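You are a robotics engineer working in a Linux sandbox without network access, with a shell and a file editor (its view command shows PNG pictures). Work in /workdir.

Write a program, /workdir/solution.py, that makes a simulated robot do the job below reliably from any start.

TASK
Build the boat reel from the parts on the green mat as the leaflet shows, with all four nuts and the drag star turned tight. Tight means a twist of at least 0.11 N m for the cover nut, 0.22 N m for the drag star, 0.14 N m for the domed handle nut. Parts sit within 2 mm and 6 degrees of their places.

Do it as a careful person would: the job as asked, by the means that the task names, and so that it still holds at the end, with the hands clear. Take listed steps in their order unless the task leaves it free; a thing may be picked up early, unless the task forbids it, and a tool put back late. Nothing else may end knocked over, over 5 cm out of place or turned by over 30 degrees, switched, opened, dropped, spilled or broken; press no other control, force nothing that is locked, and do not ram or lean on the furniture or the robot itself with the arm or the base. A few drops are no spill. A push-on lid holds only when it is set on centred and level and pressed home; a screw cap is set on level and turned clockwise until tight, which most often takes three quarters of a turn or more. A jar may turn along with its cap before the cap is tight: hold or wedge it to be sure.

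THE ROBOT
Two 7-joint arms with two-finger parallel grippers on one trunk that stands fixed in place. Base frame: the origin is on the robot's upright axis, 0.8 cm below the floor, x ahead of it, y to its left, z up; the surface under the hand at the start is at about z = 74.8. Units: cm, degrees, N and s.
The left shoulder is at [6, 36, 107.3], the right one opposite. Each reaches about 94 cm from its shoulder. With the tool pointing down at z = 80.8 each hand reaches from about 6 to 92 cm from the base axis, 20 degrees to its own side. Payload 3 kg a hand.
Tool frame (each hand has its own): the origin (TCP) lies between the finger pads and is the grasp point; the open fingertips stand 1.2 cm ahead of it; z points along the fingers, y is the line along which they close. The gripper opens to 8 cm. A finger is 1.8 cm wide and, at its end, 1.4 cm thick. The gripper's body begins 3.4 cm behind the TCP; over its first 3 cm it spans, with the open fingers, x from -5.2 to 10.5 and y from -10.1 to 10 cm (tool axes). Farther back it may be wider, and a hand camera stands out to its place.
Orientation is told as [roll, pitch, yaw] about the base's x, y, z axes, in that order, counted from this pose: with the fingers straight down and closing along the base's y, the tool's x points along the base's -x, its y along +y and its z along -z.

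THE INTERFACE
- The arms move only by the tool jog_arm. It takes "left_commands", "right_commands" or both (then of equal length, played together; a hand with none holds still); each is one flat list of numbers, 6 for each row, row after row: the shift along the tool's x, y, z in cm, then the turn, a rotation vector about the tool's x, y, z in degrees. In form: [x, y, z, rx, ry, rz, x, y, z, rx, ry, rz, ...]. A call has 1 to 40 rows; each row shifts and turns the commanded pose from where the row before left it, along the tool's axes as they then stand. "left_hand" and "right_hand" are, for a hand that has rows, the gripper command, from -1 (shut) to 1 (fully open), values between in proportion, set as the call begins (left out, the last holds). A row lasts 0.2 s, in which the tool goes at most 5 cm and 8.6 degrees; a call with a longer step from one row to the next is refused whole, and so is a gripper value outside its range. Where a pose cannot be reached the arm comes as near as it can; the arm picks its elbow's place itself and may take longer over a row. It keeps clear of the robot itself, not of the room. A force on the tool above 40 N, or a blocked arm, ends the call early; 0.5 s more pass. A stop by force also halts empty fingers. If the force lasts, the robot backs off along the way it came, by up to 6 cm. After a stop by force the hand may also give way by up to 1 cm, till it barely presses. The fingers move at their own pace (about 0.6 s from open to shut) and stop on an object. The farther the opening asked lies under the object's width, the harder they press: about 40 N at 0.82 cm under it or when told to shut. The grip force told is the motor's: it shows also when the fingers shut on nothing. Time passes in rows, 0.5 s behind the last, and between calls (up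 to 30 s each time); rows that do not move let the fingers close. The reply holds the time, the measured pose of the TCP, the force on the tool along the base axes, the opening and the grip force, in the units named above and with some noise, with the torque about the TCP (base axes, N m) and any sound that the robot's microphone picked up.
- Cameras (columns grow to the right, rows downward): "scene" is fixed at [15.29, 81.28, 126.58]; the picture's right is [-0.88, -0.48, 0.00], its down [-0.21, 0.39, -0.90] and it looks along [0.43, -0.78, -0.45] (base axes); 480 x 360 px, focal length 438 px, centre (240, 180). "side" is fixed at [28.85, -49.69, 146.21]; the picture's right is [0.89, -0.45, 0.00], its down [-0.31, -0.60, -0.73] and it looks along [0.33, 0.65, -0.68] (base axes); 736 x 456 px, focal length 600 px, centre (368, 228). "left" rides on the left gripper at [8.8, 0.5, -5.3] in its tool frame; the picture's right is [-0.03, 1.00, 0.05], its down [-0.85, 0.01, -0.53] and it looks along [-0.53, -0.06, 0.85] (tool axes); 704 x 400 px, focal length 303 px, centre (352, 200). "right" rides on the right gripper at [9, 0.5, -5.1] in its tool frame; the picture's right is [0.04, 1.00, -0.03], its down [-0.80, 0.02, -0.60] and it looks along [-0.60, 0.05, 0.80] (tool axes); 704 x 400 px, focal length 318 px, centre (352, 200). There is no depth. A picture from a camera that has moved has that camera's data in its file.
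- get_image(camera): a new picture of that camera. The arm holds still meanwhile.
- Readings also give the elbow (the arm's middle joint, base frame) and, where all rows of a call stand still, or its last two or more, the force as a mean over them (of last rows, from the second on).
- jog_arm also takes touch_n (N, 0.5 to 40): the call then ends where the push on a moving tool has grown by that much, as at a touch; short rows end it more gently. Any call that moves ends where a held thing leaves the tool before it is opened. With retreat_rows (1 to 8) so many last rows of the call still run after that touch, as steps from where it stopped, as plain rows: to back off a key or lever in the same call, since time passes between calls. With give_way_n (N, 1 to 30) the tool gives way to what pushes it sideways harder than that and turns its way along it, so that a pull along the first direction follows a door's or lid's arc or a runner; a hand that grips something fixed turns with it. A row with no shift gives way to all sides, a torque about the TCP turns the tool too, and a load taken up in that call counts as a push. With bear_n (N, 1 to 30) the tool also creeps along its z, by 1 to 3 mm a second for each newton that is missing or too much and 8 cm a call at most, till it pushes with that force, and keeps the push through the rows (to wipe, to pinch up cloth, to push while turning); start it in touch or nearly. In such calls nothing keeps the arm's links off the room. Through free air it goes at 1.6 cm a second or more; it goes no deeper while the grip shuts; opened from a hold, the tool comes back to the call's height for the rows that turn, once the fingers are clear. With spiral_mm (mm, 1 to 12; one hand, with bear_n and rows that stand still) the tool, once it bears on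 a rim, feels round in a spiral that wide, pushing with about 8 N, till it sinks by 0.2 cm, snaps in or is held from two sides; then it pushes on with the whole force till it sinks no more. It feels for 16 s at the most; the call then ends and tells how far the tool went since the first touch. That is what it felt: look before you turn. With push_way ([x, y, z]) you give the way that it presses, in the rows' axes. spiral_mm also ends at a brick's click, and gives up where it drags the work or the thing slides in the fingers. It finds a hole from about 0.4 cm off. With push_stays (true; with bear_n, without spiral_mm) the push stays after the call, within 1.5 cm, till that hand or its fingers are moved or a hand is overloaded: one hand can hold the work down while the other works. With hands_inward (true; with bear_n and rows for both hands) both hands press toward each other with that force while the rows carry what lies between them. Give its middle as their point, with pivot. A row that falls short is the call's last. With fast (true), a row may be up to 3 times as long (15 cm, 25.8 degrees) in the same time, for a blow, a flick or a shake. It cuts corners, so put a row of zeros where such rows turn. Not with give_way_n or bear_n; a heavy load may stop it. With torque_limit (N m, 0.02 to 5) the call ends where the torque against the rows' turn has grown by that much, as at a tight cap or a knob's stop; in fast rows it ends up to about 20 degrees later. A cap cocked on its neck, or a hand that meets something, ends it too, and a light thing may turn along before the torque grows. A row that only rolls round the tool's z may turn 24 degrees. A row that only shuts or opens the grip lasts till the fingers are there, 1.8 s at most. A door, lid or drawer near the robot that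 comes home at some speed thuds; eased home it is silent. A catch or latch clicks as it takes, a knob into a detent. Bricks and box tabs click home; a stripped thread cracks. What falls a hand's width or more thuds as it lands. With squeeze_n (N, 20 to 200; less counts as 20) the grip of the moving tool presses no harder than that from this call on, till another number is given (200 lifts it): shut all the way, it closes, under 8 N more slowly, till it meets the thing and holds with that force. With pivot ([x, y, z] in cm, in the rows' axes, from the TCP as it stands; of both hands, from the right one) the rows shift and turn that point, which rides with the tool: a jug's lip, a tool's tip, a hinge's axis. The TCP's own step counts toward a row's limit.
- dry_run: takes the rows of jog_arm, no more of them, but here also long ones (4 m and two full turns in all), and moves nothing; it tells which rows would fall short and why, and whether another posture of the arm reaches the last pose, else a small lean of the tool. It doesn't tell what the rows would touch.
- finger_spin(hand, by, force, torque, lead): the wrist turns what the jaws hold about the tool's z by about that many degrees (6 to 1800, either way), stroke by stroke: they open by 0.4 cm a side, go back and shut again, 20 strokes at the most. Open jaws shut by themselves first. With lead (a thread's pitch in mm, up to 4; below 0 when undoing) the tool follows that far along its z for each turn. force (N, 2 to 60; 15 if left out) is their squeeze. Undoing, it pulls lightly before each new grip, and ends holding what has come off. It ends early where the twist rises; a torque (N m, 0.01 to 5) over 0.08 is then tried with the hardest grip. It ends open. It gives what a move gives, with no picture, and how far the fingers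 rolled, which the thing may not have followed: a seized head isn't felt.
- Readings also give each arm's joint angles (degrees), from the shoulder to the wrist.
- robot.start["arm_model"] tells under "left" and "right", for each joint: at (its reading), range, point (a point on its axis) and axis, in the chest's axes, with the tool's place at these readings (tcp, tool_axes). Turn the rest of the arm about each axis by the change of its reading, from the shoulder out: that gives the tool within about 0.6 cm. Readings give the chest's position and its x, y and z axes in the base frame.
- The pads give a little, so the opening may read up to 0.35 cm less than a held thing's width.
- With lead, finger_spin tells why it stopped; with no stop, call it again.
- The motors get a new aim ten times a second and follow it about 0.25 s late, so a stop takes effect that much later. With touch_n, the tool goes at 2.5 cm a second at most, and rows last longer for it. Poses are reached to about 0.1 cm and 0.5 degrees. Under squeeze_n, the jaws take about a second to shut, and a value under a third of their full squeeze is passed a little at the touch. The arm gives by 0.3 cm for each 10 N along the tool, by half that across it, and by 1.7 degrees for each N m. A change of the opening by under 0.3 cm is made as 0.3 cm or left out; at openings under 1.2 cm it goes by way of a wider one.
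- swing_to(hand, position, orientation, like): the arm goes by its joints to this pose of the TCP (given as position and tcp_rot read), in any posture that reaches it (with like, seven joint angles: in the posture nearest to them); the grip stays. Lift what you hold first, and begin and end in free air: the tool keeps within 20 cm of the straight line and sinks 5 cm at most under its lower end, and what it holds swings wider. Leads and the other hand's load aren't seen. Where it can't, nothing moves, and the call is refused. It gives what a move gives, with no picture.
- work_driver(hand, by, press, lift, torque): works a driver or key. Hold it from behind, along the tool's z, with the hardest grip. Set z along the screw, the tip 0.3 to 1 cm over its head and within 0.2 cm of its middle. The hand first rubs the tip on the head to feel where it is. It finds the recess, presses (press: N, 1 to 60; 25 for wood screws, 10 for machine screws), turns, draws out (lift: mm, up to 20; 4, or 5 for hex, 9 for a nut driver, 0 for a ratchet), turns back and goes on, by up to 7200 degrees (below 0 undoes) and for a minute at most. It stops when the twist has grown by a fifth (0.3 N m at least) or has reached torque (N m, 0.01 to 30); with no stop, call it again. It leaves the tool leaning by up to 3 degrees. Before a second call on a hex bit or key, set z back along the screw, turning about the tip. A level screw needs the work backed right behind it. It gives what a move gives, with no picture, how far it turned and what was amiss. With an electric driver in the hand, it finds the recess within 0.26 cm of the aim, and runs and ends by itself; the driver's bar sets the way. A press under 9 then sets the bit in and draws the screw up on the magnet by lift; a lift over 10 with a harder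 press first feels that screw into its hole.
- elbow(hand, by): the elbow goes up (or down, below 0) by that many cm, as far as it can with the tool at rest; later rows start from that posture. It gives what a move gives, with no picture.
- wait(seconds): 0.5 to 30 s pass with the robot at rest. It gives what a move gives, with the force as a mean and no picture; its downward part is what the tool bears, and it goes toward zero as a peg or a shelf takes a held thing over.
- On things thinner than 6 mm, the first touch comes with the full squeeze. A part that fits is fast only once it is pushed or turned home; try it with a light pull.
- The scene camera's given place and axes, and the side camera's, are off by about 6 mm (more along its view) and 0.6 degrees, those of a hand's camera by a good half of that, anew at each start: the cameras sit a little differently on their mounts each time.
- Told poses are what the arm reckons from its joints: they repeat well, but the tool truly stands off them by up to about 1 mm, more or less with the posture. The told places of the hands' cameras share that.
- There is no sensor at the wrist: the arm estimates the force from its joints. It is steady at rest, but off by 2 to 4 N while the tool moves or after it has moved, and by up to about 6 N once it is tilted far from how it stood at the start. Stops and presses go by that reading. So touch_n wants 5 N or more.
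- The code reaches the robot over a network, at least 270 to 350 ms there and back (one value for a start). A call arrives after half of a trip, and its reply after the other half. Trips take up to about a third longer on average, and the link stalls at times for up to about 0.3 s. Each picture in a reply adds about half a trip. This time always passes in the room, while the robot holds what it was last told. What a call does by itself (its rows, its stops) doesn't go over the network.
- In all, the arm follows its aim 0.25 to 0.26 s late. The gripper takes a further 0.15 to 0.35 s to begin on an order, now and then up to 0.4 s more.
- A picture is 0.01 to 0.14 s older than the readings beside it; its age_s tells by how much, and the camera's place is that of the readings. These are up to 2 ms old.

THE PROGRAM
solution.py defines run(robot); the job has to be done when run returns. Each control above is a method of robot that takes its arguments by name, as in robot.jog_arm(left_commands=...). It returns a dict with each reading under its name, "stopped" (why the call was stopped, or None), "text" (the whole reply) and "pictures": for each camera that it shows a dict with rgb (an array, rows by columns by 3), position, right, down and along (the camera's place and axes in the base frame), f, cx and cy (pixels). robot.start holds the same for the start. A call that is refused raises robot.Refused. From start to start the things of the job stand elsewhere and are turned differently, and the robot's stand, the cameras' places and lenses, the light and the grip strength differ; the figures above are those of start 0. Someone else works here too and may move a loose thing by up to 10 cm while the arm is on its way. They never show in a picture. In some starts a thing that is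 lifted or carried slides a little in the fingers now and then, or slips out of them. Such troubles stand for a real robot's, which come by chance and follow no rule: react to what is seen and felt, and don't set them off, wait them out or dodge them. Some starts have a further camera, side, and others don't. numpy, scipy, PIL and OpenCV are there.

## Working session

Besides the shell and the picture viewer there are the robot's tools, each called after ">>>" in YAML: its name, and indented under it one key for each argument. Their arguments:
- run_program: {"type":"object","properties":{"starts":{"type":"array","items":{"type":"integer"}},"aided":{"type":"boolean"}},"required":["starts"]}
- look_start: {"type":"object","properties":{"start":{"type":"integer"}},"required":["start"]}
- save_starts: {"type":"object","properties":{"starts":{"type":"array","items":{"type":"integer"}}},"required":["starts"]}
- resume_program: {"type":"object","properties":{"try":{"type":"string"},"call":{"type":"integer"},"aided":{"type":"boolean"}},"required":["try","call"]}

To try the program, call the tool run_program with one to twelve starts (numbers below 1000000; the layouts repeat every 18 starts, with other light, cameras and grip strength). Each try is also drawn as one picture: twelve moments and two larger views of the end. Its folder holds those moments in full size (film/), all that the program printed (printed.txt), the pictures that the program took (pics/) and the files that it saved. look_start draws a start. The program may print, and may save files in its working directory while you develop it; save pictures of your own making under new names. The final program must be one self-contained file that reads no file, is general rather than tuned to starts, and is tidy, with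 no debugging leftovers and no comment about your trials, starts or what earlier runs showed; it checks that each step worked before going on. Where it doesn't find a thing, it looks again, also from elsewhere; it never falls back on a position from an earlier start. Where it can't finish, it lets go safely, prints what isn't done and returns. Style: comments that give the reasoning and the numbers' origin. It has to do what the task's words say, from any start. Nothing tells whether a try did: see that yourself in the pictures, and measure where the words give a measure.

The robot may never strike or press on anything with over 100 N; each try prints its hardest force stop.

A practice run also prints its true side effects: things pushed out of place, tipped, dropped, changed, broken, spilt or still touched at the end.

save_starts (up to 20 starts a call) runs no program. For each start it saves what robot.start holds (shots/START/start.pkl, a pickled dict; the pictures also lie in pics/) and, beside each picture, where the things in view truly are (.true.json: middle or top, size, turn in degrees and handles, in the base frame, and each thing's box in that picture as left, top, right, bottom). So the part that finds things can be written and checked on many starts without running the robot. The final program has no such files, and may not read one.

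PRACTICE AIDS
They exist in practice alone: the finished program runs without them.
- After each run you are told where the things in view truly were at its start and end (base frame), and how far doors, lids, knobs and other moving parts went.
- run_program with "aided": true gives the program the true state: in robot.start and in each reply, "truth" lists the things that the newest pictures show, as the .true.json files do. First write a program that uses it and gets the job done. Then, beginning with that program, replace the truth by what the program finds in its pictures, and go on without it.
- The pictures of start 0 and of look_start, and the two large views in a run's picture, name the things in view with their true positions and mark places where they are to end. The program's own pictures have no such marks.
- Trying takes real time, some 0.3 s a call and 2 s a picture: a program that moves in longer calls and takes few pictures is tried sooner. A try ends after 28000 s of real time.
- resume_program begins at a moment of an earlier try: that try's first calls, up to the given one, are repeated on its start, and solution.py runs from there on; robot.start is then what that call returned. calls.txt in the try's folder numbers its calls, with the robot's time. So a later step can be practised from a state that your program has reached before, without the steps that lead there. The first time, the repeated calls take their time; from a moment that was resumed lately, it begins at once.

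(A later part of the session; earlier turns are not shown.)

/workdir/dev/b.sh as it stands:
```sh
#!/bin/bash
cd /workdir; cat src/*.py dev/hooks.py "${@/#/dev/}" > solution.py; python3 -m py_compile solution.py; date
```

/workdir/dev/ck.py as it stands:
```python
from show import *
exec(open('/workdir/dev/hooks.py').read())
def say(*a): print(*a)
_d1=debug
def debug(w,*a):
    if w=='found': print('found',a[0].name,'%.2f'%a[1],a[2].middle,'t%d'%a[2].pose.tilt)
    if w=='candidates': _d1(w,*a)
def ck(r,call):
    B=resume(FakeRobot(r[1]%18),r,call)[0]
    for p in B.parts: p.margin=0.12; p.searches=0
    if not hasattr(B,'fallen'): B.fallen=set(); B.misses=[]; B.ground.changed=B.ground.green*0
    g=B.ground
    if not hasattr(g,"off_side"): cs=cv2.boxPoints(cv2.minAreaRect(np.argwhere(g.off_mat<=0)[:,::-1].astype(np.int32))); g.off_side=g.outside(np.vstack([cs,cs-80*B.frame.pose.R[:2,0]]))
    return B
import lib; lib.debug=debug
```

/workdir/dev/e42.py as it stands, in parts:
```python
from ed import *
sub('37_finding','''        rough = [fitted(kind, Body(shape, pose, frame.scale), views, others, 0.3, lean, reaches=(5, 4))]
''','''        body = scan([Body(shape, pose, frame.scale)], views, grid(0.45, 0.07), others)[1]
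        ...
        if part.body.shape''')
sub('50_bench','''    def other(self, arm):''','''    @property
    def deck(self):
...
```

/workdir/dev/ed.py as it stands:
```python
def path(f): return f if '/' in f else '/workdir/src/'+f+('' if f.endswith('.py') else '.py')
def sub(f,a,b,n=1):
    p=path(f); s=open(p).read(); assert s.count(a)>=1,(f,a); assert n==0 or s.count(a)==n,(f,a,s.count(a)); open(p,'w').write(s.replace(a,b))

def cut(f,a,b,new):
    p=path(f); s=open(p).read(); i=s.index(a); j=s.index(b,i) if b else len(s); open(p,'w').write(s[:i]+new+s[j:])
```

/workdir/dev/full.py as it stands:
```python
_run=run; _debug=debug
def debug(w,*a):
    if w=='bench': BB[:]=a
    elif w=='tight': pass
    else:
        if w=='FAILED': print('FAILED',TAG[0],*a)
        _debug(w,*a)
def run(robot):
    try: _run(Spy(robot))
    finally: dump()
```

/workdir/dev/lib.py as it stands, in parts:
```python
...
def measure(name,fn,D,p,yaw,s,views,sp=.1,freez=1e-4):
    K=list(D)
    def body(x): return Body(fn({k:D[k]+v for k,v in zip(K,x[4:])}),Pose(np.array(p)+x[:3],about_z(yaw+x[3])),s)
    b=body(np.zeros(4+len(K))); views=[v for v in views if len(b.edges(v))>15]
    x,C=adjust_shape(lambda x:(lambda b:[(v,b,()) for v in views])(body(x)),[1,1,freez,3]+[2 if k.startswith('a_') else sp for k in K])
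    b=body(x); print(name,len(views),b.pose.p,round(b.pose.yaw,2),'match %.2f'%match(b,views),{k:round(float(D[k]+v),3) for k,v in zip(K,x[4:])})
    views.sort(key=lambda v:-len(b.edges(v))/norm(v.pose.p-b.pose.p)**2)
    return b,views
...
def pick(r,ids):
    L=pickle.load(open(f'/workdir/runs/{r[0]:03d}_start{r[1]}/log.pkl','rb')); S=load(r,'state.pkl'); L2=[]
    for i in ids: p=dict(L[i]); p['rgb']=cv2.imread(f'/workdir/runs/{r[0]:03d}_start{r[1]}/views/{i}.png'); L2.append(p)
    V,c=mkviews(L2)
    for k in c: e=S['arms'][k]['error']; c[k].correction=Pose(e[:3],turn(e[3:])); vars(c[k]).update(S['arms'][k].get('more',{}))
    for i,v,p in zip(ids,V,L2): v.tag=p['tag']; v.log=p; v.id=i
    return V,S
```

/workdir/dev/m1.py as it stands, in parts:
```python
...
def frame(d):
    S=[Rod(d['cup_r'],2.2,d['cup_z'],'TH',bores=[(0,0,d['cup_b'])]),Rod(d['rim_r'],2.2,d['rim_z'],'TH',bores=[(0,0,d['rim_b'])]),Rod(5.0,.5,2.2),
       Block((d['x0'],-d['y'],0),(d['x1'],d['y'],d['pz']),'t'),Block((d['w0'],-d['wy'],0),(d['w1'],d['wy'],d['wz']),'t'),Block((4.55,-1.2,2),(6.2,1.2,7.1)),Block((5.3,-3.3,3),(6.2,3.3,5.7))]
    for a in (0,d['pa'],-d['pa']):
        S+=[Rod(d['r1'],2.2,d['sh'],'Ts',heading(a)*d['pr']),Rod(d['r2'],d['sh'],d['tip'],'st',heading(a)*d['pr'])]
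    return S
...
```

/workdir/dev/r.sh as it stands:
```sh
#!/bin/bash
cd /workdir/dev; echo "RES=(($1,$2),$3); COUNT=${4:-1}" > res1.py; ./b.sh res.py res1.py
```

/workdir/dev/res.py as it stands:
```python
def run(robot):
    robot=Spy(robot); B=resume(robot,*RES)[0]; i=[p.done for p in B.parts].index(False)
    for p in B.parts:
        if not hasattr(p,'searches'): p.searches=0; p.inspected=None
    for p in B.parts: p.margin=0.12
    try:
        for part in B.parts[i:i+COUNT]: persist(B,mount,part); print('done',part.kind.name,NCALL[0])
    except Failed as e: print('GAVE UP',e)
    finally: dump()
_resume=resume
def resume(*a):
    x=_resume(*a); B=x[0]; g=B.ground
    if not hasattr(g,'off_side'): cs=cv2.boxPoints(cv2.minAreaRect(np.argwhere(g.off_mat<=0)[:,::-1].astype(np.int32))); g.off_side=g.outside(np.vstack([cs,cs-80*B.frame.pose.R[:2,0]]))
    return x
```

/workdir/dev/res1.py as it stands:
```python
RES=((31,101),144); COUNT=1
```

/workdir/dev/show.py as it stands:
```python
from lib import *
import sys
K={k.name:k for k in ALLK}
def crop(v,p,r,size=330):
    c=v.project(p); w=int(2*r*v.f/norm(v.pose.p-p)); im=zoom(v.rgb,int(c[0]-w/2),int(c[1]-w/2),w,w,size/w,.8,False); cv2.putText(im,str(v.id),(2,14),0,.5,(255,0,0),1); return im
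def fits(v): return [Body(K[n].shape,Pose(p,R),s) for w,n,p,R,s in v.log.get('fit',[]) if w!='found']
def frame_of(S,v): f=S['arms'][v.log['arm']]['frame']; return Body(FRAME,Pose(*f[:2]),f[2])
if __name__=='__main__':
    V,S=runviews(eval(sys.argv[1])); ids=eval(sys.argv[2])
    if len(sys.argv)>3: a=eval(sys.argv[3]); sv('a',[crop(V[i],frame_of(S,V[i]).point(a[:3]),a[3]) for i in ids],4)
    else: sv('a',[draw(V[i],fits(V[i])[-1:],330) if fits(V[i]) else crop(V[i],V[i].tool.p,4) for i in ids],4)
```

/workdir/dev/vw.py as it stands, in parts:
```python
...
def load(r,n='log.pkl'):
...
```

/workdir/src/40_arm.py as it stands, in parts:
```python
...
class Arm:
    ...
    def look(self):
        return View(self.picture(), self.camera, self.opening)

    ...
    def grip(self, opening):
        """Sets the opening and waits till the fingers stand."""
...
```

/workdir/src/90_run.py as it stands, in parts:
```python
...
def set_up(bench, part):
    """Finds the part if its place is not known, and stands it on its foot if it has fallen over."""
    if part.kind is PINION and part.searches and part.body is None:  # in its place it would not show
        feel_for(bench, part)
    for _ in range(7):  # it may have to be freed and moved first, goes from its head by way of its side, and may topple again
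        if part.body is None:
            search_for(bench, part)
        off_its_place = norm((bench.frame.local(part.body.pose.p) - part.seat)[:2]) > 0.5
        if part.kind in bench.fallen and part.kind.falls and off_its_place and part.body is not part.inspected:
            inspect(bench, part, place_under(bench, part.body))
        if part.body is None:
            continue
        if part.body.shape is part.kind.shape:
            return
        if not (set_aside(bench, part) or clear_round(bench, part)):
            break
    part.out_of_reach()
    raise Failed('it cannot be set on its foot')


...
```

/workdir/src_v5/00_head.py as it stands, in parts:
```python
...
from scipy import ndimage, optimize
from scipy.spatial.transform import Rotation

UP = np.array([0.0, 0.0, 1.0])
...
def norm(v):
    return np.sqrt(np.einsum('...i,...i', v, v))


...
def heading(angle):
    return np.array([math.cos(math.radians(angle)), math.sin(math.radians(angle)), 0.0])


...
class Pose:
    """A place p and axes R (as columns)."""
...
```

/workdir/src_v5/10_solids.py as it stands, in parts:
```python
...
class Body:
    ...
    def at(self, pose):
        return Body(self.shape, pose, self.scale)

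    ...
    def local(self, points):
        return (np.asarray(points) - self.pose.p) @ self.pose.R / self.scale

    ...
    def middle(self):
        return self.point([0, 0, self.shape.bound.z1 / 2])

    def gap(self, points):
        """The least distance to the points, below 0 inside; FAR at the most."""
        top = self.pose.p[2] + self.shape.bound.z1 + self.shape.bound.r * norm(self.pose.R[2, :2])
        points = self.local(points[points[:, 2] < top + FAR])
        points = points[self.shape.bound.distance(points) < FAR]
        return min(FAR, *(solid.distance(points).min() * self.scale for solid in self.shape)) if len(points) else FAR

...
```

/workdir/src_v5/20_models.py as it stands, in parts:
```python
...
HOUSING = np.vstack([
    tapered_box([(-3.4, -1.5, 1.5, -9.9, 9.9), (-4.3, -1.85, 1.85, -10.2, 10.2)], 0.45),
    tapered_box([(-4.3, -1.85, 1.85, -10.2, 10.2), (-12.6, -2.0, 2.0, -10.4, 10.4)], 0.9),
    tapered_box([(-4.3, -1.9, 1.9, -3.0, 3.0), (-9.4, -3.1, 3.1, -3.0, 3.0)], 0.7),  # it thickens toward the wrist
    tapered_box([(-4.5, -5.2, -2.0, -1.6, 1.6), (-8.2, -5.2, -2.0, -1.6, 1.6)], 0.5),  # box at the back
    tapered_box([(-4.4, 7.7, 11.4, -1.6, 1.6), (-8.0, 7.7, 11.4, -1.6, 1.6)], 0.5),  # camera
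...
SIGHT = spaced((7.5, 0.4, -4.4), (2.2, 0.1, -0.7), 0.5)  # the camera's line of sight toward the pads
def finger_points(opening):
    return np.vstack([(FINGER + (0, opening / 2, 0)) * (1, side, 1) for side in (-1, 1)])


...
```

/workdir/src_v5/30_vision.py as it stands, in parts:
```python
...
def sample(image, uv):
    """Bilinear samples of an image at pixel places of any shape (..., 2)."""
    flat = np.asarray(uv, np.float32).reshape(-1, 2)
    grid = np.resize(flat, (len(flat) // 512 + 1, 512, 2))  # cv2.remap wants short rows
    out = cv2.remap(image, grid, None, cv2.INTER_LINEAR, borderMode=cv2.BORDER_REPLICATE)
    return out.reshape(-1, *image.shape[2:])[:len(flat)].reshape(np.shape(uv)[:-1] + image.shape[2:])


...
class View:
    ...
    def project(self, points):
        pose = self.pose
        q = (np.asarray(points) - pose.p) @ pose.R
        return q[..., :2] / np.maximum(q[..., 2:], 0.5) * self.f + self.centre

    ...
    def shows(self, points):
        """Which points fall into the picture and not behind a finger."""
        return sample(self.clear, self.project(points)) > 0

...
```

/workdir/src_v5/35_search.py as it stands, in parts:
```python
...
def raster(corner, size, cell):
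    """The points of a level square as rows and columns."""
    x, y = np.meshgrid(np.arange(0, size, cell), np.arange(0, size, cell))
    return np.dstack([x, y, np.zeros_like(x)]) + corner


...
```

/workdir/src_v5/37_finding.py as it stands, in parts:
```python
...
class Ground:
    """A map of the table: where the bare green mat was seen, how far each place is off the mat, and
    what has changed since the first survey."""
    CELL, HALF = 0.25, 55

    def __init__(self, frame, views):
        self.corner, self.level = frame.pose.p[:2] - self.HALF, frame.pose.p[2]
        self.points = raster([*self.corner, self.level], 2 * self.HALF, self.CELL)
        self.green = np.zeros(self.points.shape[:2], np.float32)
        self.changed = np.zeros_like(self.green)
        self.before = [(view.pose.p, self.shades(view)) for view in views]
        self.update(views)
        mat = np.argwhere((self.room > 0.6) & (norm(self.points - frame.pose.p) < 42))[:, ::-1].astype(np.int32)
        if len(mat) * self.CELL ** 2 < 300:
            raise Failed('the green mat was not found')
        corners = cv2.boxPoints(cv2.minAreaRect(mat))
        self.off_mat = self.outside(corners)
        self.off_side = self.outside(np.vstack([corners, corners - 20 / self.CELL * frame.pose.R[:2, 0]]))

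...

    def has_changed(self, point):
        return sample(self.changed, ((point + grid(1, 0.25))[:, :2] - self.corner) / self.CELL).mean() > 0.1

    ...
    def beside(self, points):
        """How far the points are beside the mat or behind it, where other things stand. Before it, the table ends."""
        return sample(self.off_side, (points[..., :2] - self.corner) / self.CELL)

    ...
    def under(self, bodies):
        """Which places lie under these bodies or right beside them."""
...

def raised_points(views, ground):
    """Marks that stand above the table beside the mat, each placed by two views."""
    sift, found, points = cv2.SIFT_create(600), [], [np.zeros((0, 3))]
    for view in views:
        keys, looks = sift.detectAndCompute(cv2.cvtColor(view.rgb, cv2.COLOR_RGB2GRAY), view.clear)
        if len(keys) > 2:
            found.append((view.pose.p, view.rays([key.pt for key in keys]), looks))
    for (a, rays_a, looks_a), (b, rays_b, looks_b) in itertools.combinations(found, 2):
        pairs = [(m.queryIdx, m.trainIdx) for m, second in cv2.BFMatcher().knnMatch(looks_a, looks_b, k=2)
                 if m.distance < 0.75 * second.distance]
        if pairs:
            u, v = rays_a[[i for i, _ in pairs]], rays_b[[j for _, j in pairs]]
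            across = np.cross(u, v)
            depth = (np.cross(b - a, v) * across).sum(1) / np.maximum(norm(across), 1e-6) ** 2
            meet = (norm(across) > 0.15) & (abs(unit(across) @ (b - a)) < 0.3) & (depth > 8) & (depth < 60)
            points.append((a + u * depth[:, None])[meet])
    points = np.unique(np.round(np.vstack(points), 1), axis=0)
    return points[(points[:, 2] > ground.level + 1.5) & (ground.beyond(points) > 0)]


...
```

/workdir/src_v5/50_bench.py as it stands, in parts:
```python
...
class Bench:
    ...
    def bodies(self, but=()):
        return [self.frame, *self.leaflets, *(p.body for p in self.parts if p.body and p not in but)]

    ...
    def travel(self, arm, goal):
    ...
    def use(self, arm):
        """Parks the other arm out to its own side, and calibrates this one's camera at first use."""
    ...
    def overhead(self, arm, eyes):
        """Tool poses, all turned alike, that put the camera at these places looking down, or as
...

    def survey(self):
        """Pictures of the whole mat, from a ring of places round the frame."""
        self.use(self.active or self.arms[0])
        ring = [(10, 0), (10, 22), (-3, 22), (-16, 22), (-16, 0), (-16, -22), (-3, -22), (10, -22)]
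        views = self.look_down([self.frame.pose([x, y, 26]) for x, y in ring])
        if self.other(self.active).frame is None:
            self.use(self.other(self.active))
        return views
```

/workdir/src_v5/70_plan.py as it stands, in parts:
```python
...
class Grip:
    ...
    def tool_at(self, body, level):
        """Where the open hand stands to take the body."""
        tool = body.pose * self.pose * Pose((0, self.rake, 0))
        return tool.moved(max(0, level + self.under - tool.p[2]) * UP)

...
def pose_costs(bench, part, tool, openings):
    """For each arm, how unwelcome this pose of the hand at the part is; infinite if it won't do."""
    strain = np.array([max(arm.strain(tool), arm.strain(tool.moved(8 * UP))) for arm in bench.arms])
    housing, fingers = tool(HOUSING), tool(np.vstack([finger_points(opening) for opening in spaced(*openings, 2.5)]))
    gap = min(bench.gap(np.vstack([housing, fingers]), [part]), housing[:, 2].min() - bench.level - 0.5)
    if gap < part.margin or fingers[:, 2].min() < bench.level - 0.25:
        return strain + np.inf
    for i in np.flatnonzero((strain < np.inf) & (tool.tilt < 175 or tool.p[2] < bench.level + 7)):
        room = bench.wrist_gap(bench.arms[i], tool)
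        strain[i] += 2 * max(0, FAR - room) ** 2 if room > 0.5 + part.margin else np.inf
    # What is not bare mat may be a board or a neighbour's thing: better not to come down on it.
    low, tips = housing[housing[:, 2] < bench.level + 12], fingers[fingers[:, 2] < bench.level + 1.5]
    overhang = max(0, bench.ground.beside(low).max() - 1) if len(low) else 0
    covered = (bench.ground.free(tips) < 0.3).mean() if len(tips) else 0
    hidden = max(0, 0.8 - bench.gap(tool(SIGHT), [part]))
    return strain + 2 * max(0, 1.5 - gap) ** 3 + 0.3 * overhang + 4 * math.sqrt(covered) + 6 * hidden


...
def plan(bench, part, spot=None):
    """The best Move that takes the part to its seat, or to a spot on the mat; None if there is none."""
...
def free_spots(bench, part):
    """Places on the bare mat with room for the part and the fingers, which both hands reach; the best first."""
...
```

View /workdir/v/a.png

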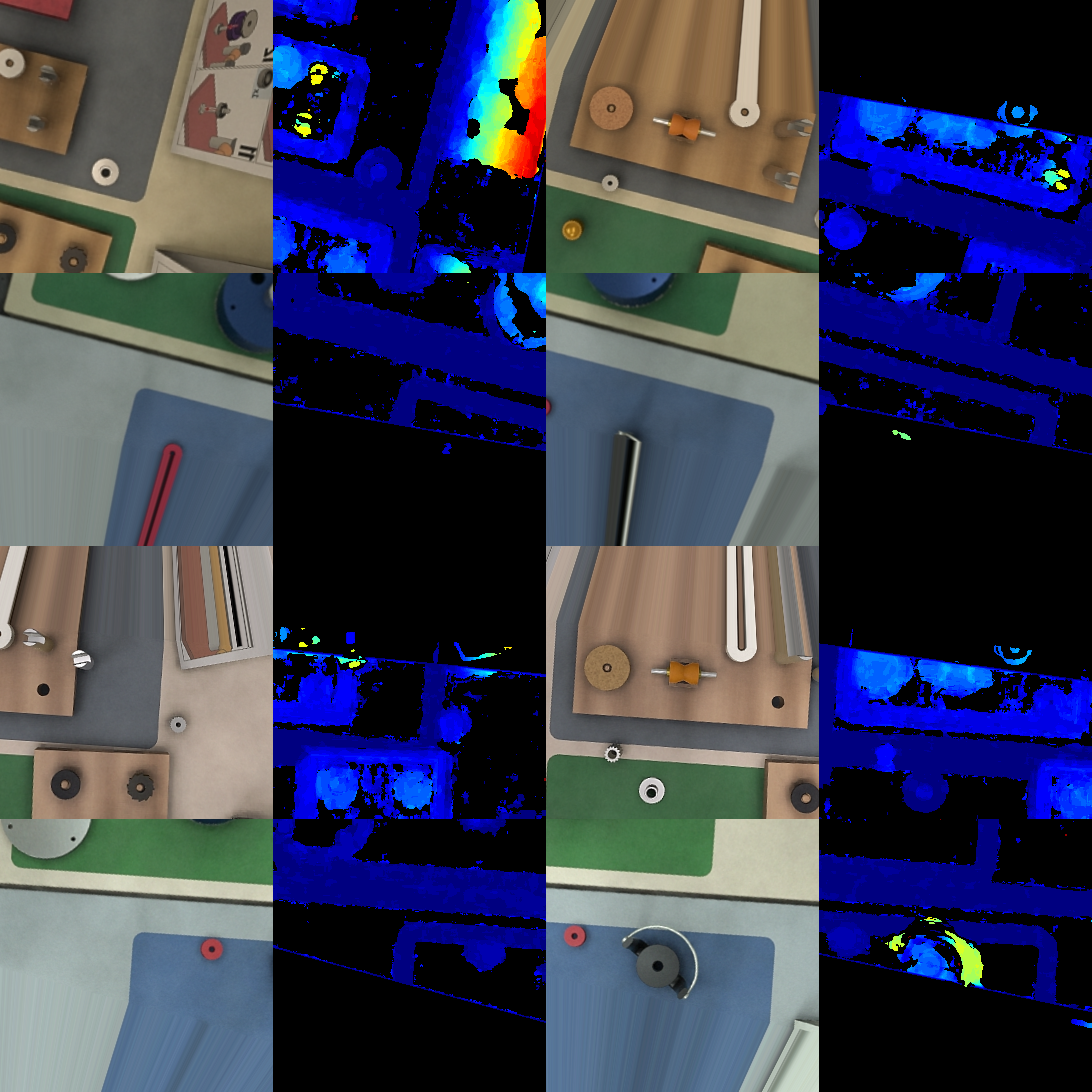

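```bash
cd /workdir/dev; python3 - <<'E'
from ed import *
sub('37_finding','''def raised_points(views, ground):''','''def surface_points(views, middle):
    """Points on whatever stands round that place on the table: along each line of sight of the
    first view, the height at which the other views clearly agree best with it."""
    eye, heights = views[0].pose.p, np.arange(-0.5, 14, 0.25)
    table = raster(middle - (18, 18, 0), 36, 0.12)
    slant = (eye - table) / (eye[2] - middle[2])

    def detail(view, points):
        shade = np.log(sample(view.smooth, view.project(points)) + 15)
        return shade - cv2.blur(shade, (15, 15))

    first, costs = detail(views[0], table), []
    for points in (table + height * slant for height in heights):
        unlike = [np.where(view.shows(points), cv2.blur(norm(detail(view, points) - first), (7, 7)), np.inf)
                  for view in views[1:]]
        costs.append(np.sort(unlike, 0)[:-1].mean(0))  # one view may be hidden
    costs = np.array(costs)
    best = heights[costs.argmin(0)]
    rival = np.where(abs(heights[:, None, None] - best) > 2, costs, np.inf).min(0)
    sure = (costs.min(0) < 0.8 * rival) & (costs[0] < np.inf) & views[0].shows(table)
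    best = cv2.erode(best * sure, np.ones((3, 3)))  # lone ones are chance
    return (table + best[..., None] * slant)[best > 1.5]


def raised_points(views, ground):''')
sub('37_finding','''    """A map of the table: where the bare green mat was seen, how far each place is off the mat, and
    what has changed since the first survey."""''','''    """A map of the table: where the bare green mat was seen, how far each place is off the mat, what has
    changed since the first survey, and how high the neighbours' things stand, round the places measured."""''')
sub('37_finding','''        self.changed = np.zeros_like(self.green)
        self.before''','''        self.changed, self.heights, self.measured = np.zeros_like(self.green), np.zeros_like(self.green), []
        self.before''')
sub('37_finding','''    def has_changed(self, point):''','''    def measure(self, views, middle, known):
        """Enters the heights of what stands off the mat round that place, but for the known bodies."""
        points = surface_points(views, middle)
        x, y = np.clip(np.rint((points[:, :2] - self.corner) / self.CELL).astype(int), 0, len(self.heights) - 1).T
        np.maximum.at(self.heights, (y, x), points[:, 2] - self.level)
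        self.heights *= (self.off_mat > 0) & ~ndimage.binary_dilation(self.under(known), iterations=4)
        self.measured.append(middle)

    def clash(self, points):
        """How deep the points come into the room of half a centimetre round a neighbour's thing."""
        tops = sample(cv2.dilate(self.heights, np.ones((5, 5))), (points[:, :2] - self.corner) / self.CELL)
        return np.max((self.level + tops + 0.5 - points[:, 2]) * (tops > 1.5), initial=0)

    def has_changed(self, point):''')
sub('70_plan','''    hidden = max(0, 0.8 - bench.gap(tool(SIGHT), [part]))
    return strain + 2 * max(0, 1.5 - gap) ** 3 + 0.3 * overhang + 4 * math.sqrt(covered) + 6 * hidden''','''    clash = bench.ground.clash(np.vstack([low, fingers])) if overhang else 0
    hidden = max(0, 0.8 - bench.gap(tool(SIGHT), [part]))
    return (strain + 2 * max(0, 1.5 - gap) ** 3 + 0.3 * overhang + 20 * math.sqrt(clash)
            + 4 * math.sqrt(covered) + 6 * hidden)''')
sub('50_bench','''    def survey(self):''','''    def look_beside(self, body):
        """If the hand will overhang a neighbour's place at this body, measures what stands there."""
        aside = self.frame.pose.R[:, 1] * np.sign(self.frame.local(body.middle)[1])
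        spot = np.array([*body.middle[:2], self.level]) + 4 * aside
        if self.ground.beside(spot) < 1 or any(norm(spot - old) < 6 for old in self.ground.measured):
            return
        arm, views = min(self.arms, key=lambda arm: norm(spot - arm.shoulder)), []
        self.use(arm)
        eye = spot + 36 * UP
        for pose in self.overhead(arm, [eye] + [eye + 4.5 * heading(way) for way in (45, 135, 225, 315)]):
            self.travel(arm, pose)
            if not views:
                arm.grip(1.5)  # thus the fingers hide least
            views.append(arm.look())
        if views:
            self.ground.measure(views, spot, [part.body for part in self.parts if part.body] + self.boards)

    def survey(self):''')
sub('90_run','''        if part.body.shape is part.kind.shape:
            return
''','''        bench.look_beside(part.body)
        if part.body.shape is part.kind.shape:
            return
''')
sub('/workdir/dev/ck.py','    return B\n','    if not hasattr(g,"heights"): g.heights=g.green*0; g.measured=[]\n    return B\n')
sub('/workdir/dev/res.py','    return x\n','    if not hasattr(g,"heights"): g.heights=g.green*0; g.measured=[]\n    return x\n')
E
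cat > t_side.py <<'E'
from ck import *
import time
r=(46,139); B=ck(r,int(os.listdir('/workdir/runs/046_start139/ck')[0]))
spot,ids=pickle.load(open(f'/workdir/runs/{r[0]:03d}_start{r[1]}/sets.pkl','rb'))[0]
V,S=pick(r,ids); t=time.time(); g=B.ground; g.measure(V,spot,[p.body for p in B.parts]+B.boards); print(time.time()-t)
p=B.parts[7]; ims=[]
for xy in ((91.7,-17),(92.7,-23.85),(90,-22),(84,-17)):
    p.body=p.body.at(Pose([*xy,p.body.pose.p[2]])); t=time.time(); m=plan(B,p,free_spots(B,p)[0])
    c=cv2.applyColorMap(np.clip(g.heights*25,0,255).astype('u1'),cv2.COLORMAP_JET)[...,::-1]*(g.heights>0)[...,None]; c[...,1]|=((g.off_mat<0)*70).astype('u1'); c=cv2.resize(c.astype('u1'),None,fx=2,fy=2,interpolation=0)
    if m:
        T=m.grip.tool_at(m.body,B.level); print(xy,m.cost,m.grip.tilt,T.yaw,g.clash(T(HOUSING)),time.time()-t)
        for q in T(np.vstack([HOUSING,finger_points(3)])):
            if q[2]<B.level+7: cv2.circle(c,tuple(((q[:2]-g.corner)/g.CELL*2).astype(int).tolist()),1,(255,255,255),-1)
    ims.append(c[0:330,400:730])
sv('a',ims,4)
E
python3 t_side.py
```

```text
1.7040719985961914
(91.7, -17) 36.52328193335012 38 10.000000000000005 0.9882033426435868 6.912457704544067
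(92.7, -23.85) 80.50296955249588 38 10.000000000000005 9.817216525822317 7.117193698883057
(90, -22) 48.90733831855414 24 -9.999999999999995 2.989534353050715 7.218824863433838
(84, -17) 8.914994228209997 12 -29.999999999999996 -0.0 5.937308311462402
```

View /workdir/v/a.png

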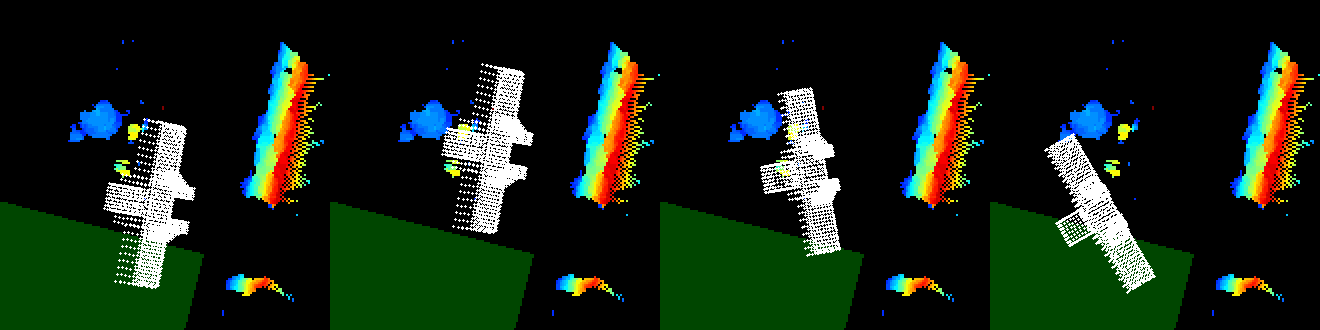

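```bash
cd /workdir/dev; python3 - <<'E'
from ed import *
sub('37_finding','''    best = cv2.erode(best * sure, np.ones((3, 3)))  # lone ones are chance
''','''    best = ndimage.percentile_filter(best * sure, 20, 5)  # lone ones are chance
''')
sub('37_finding','0.8 * rival','0.78 * rival')
sub('/workdir/dev/t_side.py','m.grip.tilt,T.yaw','m.grip.tilt,m.grip.rake,T.yaw')
E
python3 t_side.py
```

```text
1.6963536739349365
(91.7, -17) 36.02587269757579 38 0.0 10.000000000000005 0.9393752176435868 7.091392517089844
(92.7, -23.85) 75.18098034209216 46 2.597538089786126 -40.000000000000014 5.953141617998796 7.4481377601623535
(90, -22) 48.816851184232426 24 0.0 -9.999999999999995 2.973909353050715 7.311110973358154
(84, -17) 8.914994228209997 12 0.0 -29.999999999999996 -0.0 6.086917877197266
```

View /workdir/v/a.png

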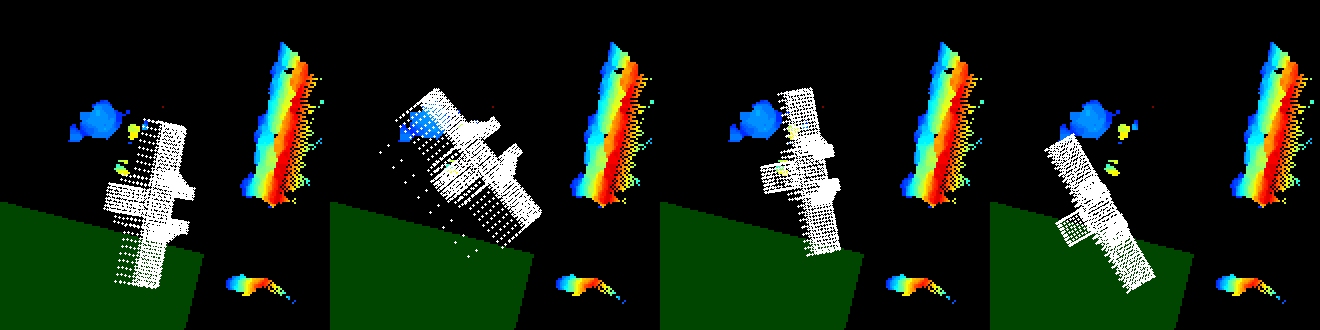

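```bash
cd /workdir/dev; python3 - <<'E'
from ed import *
sub('37_finding','''    best = ndimage.percentile_filter(best * sure, 20, 5)  # lone ones are chance
    return (table + best[..., None] * slant)[best > 1.5]
''','''    best = ndimage.percentile_filter(best * sure, 20, 5)
    points = (table + best[..., None] * slant)[best > 1.5]
    return points[KDTree(points).query_ball_point(points, 0.7, return_length=True) >= 12]  # lone ones are chance
''')
sub('00_head','from scipy.spatial.transform','from scipy.spatial import KDTree\nfrom scipy.spatial.transform')
E
python3 t_side.py; python3 -c "
from scipy.spatial import KDTree; import numpy as np
p=np.zeros((0,3)); print(p[KDTree(p).query_ball_point(p,.7,return_length=True)>=12])"
```

```text
1.8224031925201416
(91.7, -17) 36.02587269757579 38 0.0 10.000000000000005 0.9393752176435868 7.462804317474365
(92.7, -23.85) 60.5102708459697 30 2.597538089786126 -9.999999999999995 3.8046883865875714 7.354579448699951
(90, -22) 45.124606224074775 -18 2.597538089786126 -160.00000000000003 1.2904428346704009 7.9759840965271
(84, -17) 8.914994228209997 12 0.0 -29.999999999999996 -0.0 6.436004400253296
[]
```

View /workdir/v/a.png

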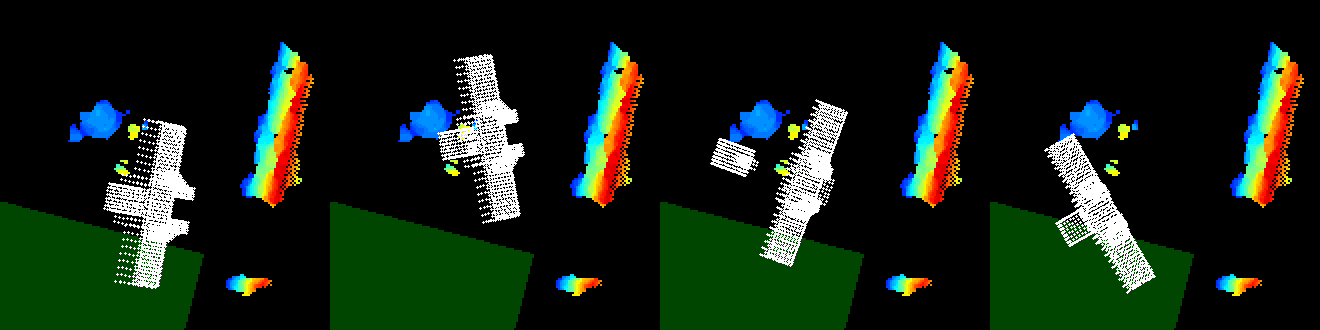

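```bash
cd /workdir/dev; python3 - <<'E'
from ed import *
sub('37_finding','''How deep the points come into the room''','''How deep, all told, the points come into the room''')
sub('37_finding','''np.max((self.level + tops + 0.5 - points[:, 2]) * (tops > 1.5), initial=0)''','''np.maximum(self.level + tops + 0.5 - points[:, 2], 0)[tops > 1.5].sum()''')
sub('70_plan','20 * math.sqrt(clash)','7 * math.sqrt(clash)')
E
python3 t_side.py; ./b.sh full.py
```

```text
1.8339669704437256
(91.7, -17) 26.064183569110597 38 0.0 10.000000000000005 1.811941016684841 7.339852333068848
(92.7, -23.85) 110.09657956013983 30 -2.597538089786126 19.999999999999993 157.88224566392444 7.541791915893555
(90, -22) 40.27103575399602 -18 2.597538089786126 -160.00000000000003 6.5141343071389315 7.489791393280029
(84, -17) 8.914994228209997 12 0.0 -29.999999999999996 0.0 6.104673862457275
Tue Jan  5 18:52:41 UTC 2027
```

View /workdir/v/a.png

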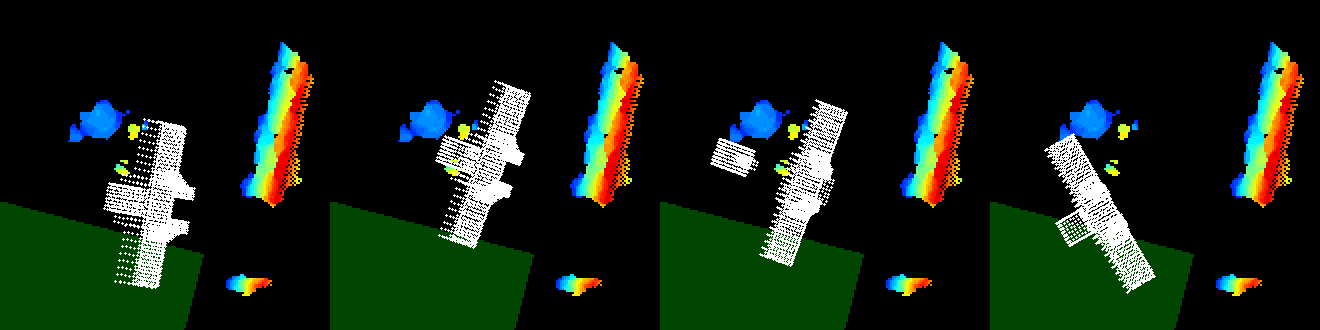

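```bash
cd /workdir/dev; grep -E "^CHECKPOINT (9|10) |^MOVE cover nut" ../runs/042_start140/dbg.txt; ./r.sh 42 140 575
```

```text
CHECKPOINT 9 283 1218s cpu 165s 330MB
MOVE cover nut ('left', 'cost 3.3 tilt 0 rake 0.0 yaw 47 stroke 260')
CHECKPOINT 10 338 1499s cpu 180s 330MB
MOVE cover nut ('left', 'cost 7.1 tilt 0 rake 0.0 yaw 322 stroke 130')
MOVE cover nut ('left', 'cost 6.8 tilt 0 rake 0.0 yaw 347 stroke 130')
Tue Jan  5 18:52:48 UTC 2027
```

>>> resume_program:
  try: "042_start140"
  call: 575

```text
start 140: the program ran to its end; ended at 1793 s after 51 calls; force stops 0; side effects: none; picture: runs/047_start140/film.png
truly, at the start (base frame, cm): red sealed bearing middle [67.5, 11.4, 75.0], turned 107.0 degrees; boat reel spool middle [67.6, -4.6, 78.2], turned -60.0 degrees; gear bridge middle [39.9, 31.7, 78.1], turned 146.0 degrees; pinion gear middle [72.3, 12.1, 75.3], turned 21.0 degrees; dark ratchet wheel middle [73.1, -11.7, 76.6], turned -60.0 degrees; brass drive gear middle [52.8, 15.6, 75.0], turned 145.0 degrees; carbon drag disc middle [66.4, -15.5, 76.6], turned -60.0 degrees; pressure plate middle [74.9, 6.8, 75.0], turned -61.0 degrees; gear cover middle [62.2, 25.3, 76.4], turned 89.0 degrees; white spacer sleeve middle [62.6, 14.8, 75.3], turned -53.0 degrees; twin grip handle middle [47.1, 5.1, 76.0], turned 41.0 degrees; cover nut middle [44.6, -22.1, 75.1], turned -73.0 degrees; cover nut middle [45.0, -3.8, 75.1], turned 12.0 degrees; cover nut middle [50.8, -1.1, 75.1], turned -23.0 degrees; drag star middle [48.5, -10.6, 75.0], turned -136.0 degrees; domed handle nut middle [40.6, -12.7, 75.2], turned -127.0 degrees
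truly, at the end (base frame, cm): red sealed bearing middle [59.5, 5.6, 77.3], turned 64.0 degrees; boat reel spool middle [59.5, 5.6, 80.6], turned 70.0 degrees; gear bridge middle [59.5, 5.6, 85.5], turned -82.0 degrees; pinion gear middle [59.5, 5.6, 83.2], turned 2.0 degrees; dark ratchet wheel middle [56.9, 5.2, 82.6], turned -38.0 degrees; brass drive gear middle [57.0, 5.3, 83.3], turned 166.0 degrees; carbon drag disc middle [56.9, 5.2, 83.9], turned -55.0 degrees; pressure plate middle [57.0, 5.3, 84.4], turned 154.0 degrees; gear cover middle [59.5, 5.6, 84.3], turned -82.0 degrees; white spacer sleeve middle [56.9, 5.3, 85.6], turned 168.0 degrees; twin grip handle middle [56.9, 5.3, 89.2], turned -83.0 degrees; cover nut middle [58.2, 1.6, 85.5], turned 106.0 degrees; cover nut middle [63.6, 6.1, 85.5], turned -78.0 degrees; cover nut middle [57.2, 9.0, 85.5], turned 12.0 degrees; drag star middle [57.2, 5.3, 87.0], turned 17.0 degrees; domed handle nut middle [56.9, 5.3, 89.0], turned 33.0 degrees
done handle nut 626
```

```bash
cd /workdir/dev; tail -16 ../runs/047_start140/dbg.txt | sed 's/  */ /g;s/, /,/g' | cut -c1-260
```

```text
 stroke 260 2606 w 1.80
 [615] l {'left_hand': -0.33} [56.94,5.18,89.66] [-0.4,0.0,55.8] F [0.6,0.3,-0.1] T [-0.31,0.14,-0.19] w 2.68 0.1 
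 [616] l {'left_hand': -1.0} [57.01,5.21,89.7] [0.1,0.1,155.6] F [0.3,0.0,0.2] T [-0.28,-0.04,-0.06] w 1.8 26.6 
 stroke 260 2866 w 1.80
 [617] l {'left_hand': -0.33} [57.01,5.22,89.68] [-0.4,0.3,55.8] F [0.7,-0.6,1.3] T [-0.13,0.0,-0.1] w 2.68 0.0 
 [618] l {'left_hand': -1.0} [56.96,5.22,89.65] [-0.1,-0.1,-34.5] F [0.4,1.1,0.4] T [-0.06,-0.03,-0.05] w 1.82 27.5 
 stroke 90 2956 w 1.82
 [619] finger_spin l {'by': 40,'force': 60,'torque': 0.15,'lead': 0.1} [56.95,5.22,89.65] [0.0,0.0,-51.0] F [2.2,-1.7,0.8] T [-0.06,0.17,0.03] w 2.96 0.2 fingers rolled: 2.0 | strokes: 2 | stopped: the twist at the wrist rose to the torque asked for
 stroke 16 2973 w 2.96
 [620] l {'left_hand': -0.33} [56.91,5.19,89.66] [-0.3,0.1,55.7] F [1.1,0.4,0.4] T [-0.23,0.13,-0.03] w 2.68 0.0 
 [621] l {'left_hand': -1.0} [56.94,5.24,89.68] [0.0,0.0,-54.5] F [2.0,0.8,-0.8] T [-0.29,0.21,0.04] w 1.76 26.9 
 stroke 110 3083 w 1.76
 [622] l {'left_hand': -0.33} [56.94,5.24,89.68] [0.0,0.0,-54.5] F [1.7,1.0,-0.7] T [-0.3,0.17,0.05] w 2.68 0.0 
 [623] l [56.92,5.24,92.13] [0.0,0.0,-54.5] F [-0.1,-0.2,-1.7] T [-0.11,-0.05,-0.12] w 2.68 0.0 
 [625] l [56.96,5.25,99.17] [0.0,0.0,-54.5] F [0.8,0.7,-0.5] T [-0.34,0.1,-0.19] w 2.68 0.1 
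 placed 6 handle nut 0.74 rise 0.05 lean 1.4 
```

```bash
cd /workdir; rm -rf src_v6; cp -r src src_v6; dev/b.sh full.py; df -h /workdir | tail -1
```

```text
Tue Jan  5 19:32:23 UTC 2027
/dev/vda        252G   20G   62G  24% /
```

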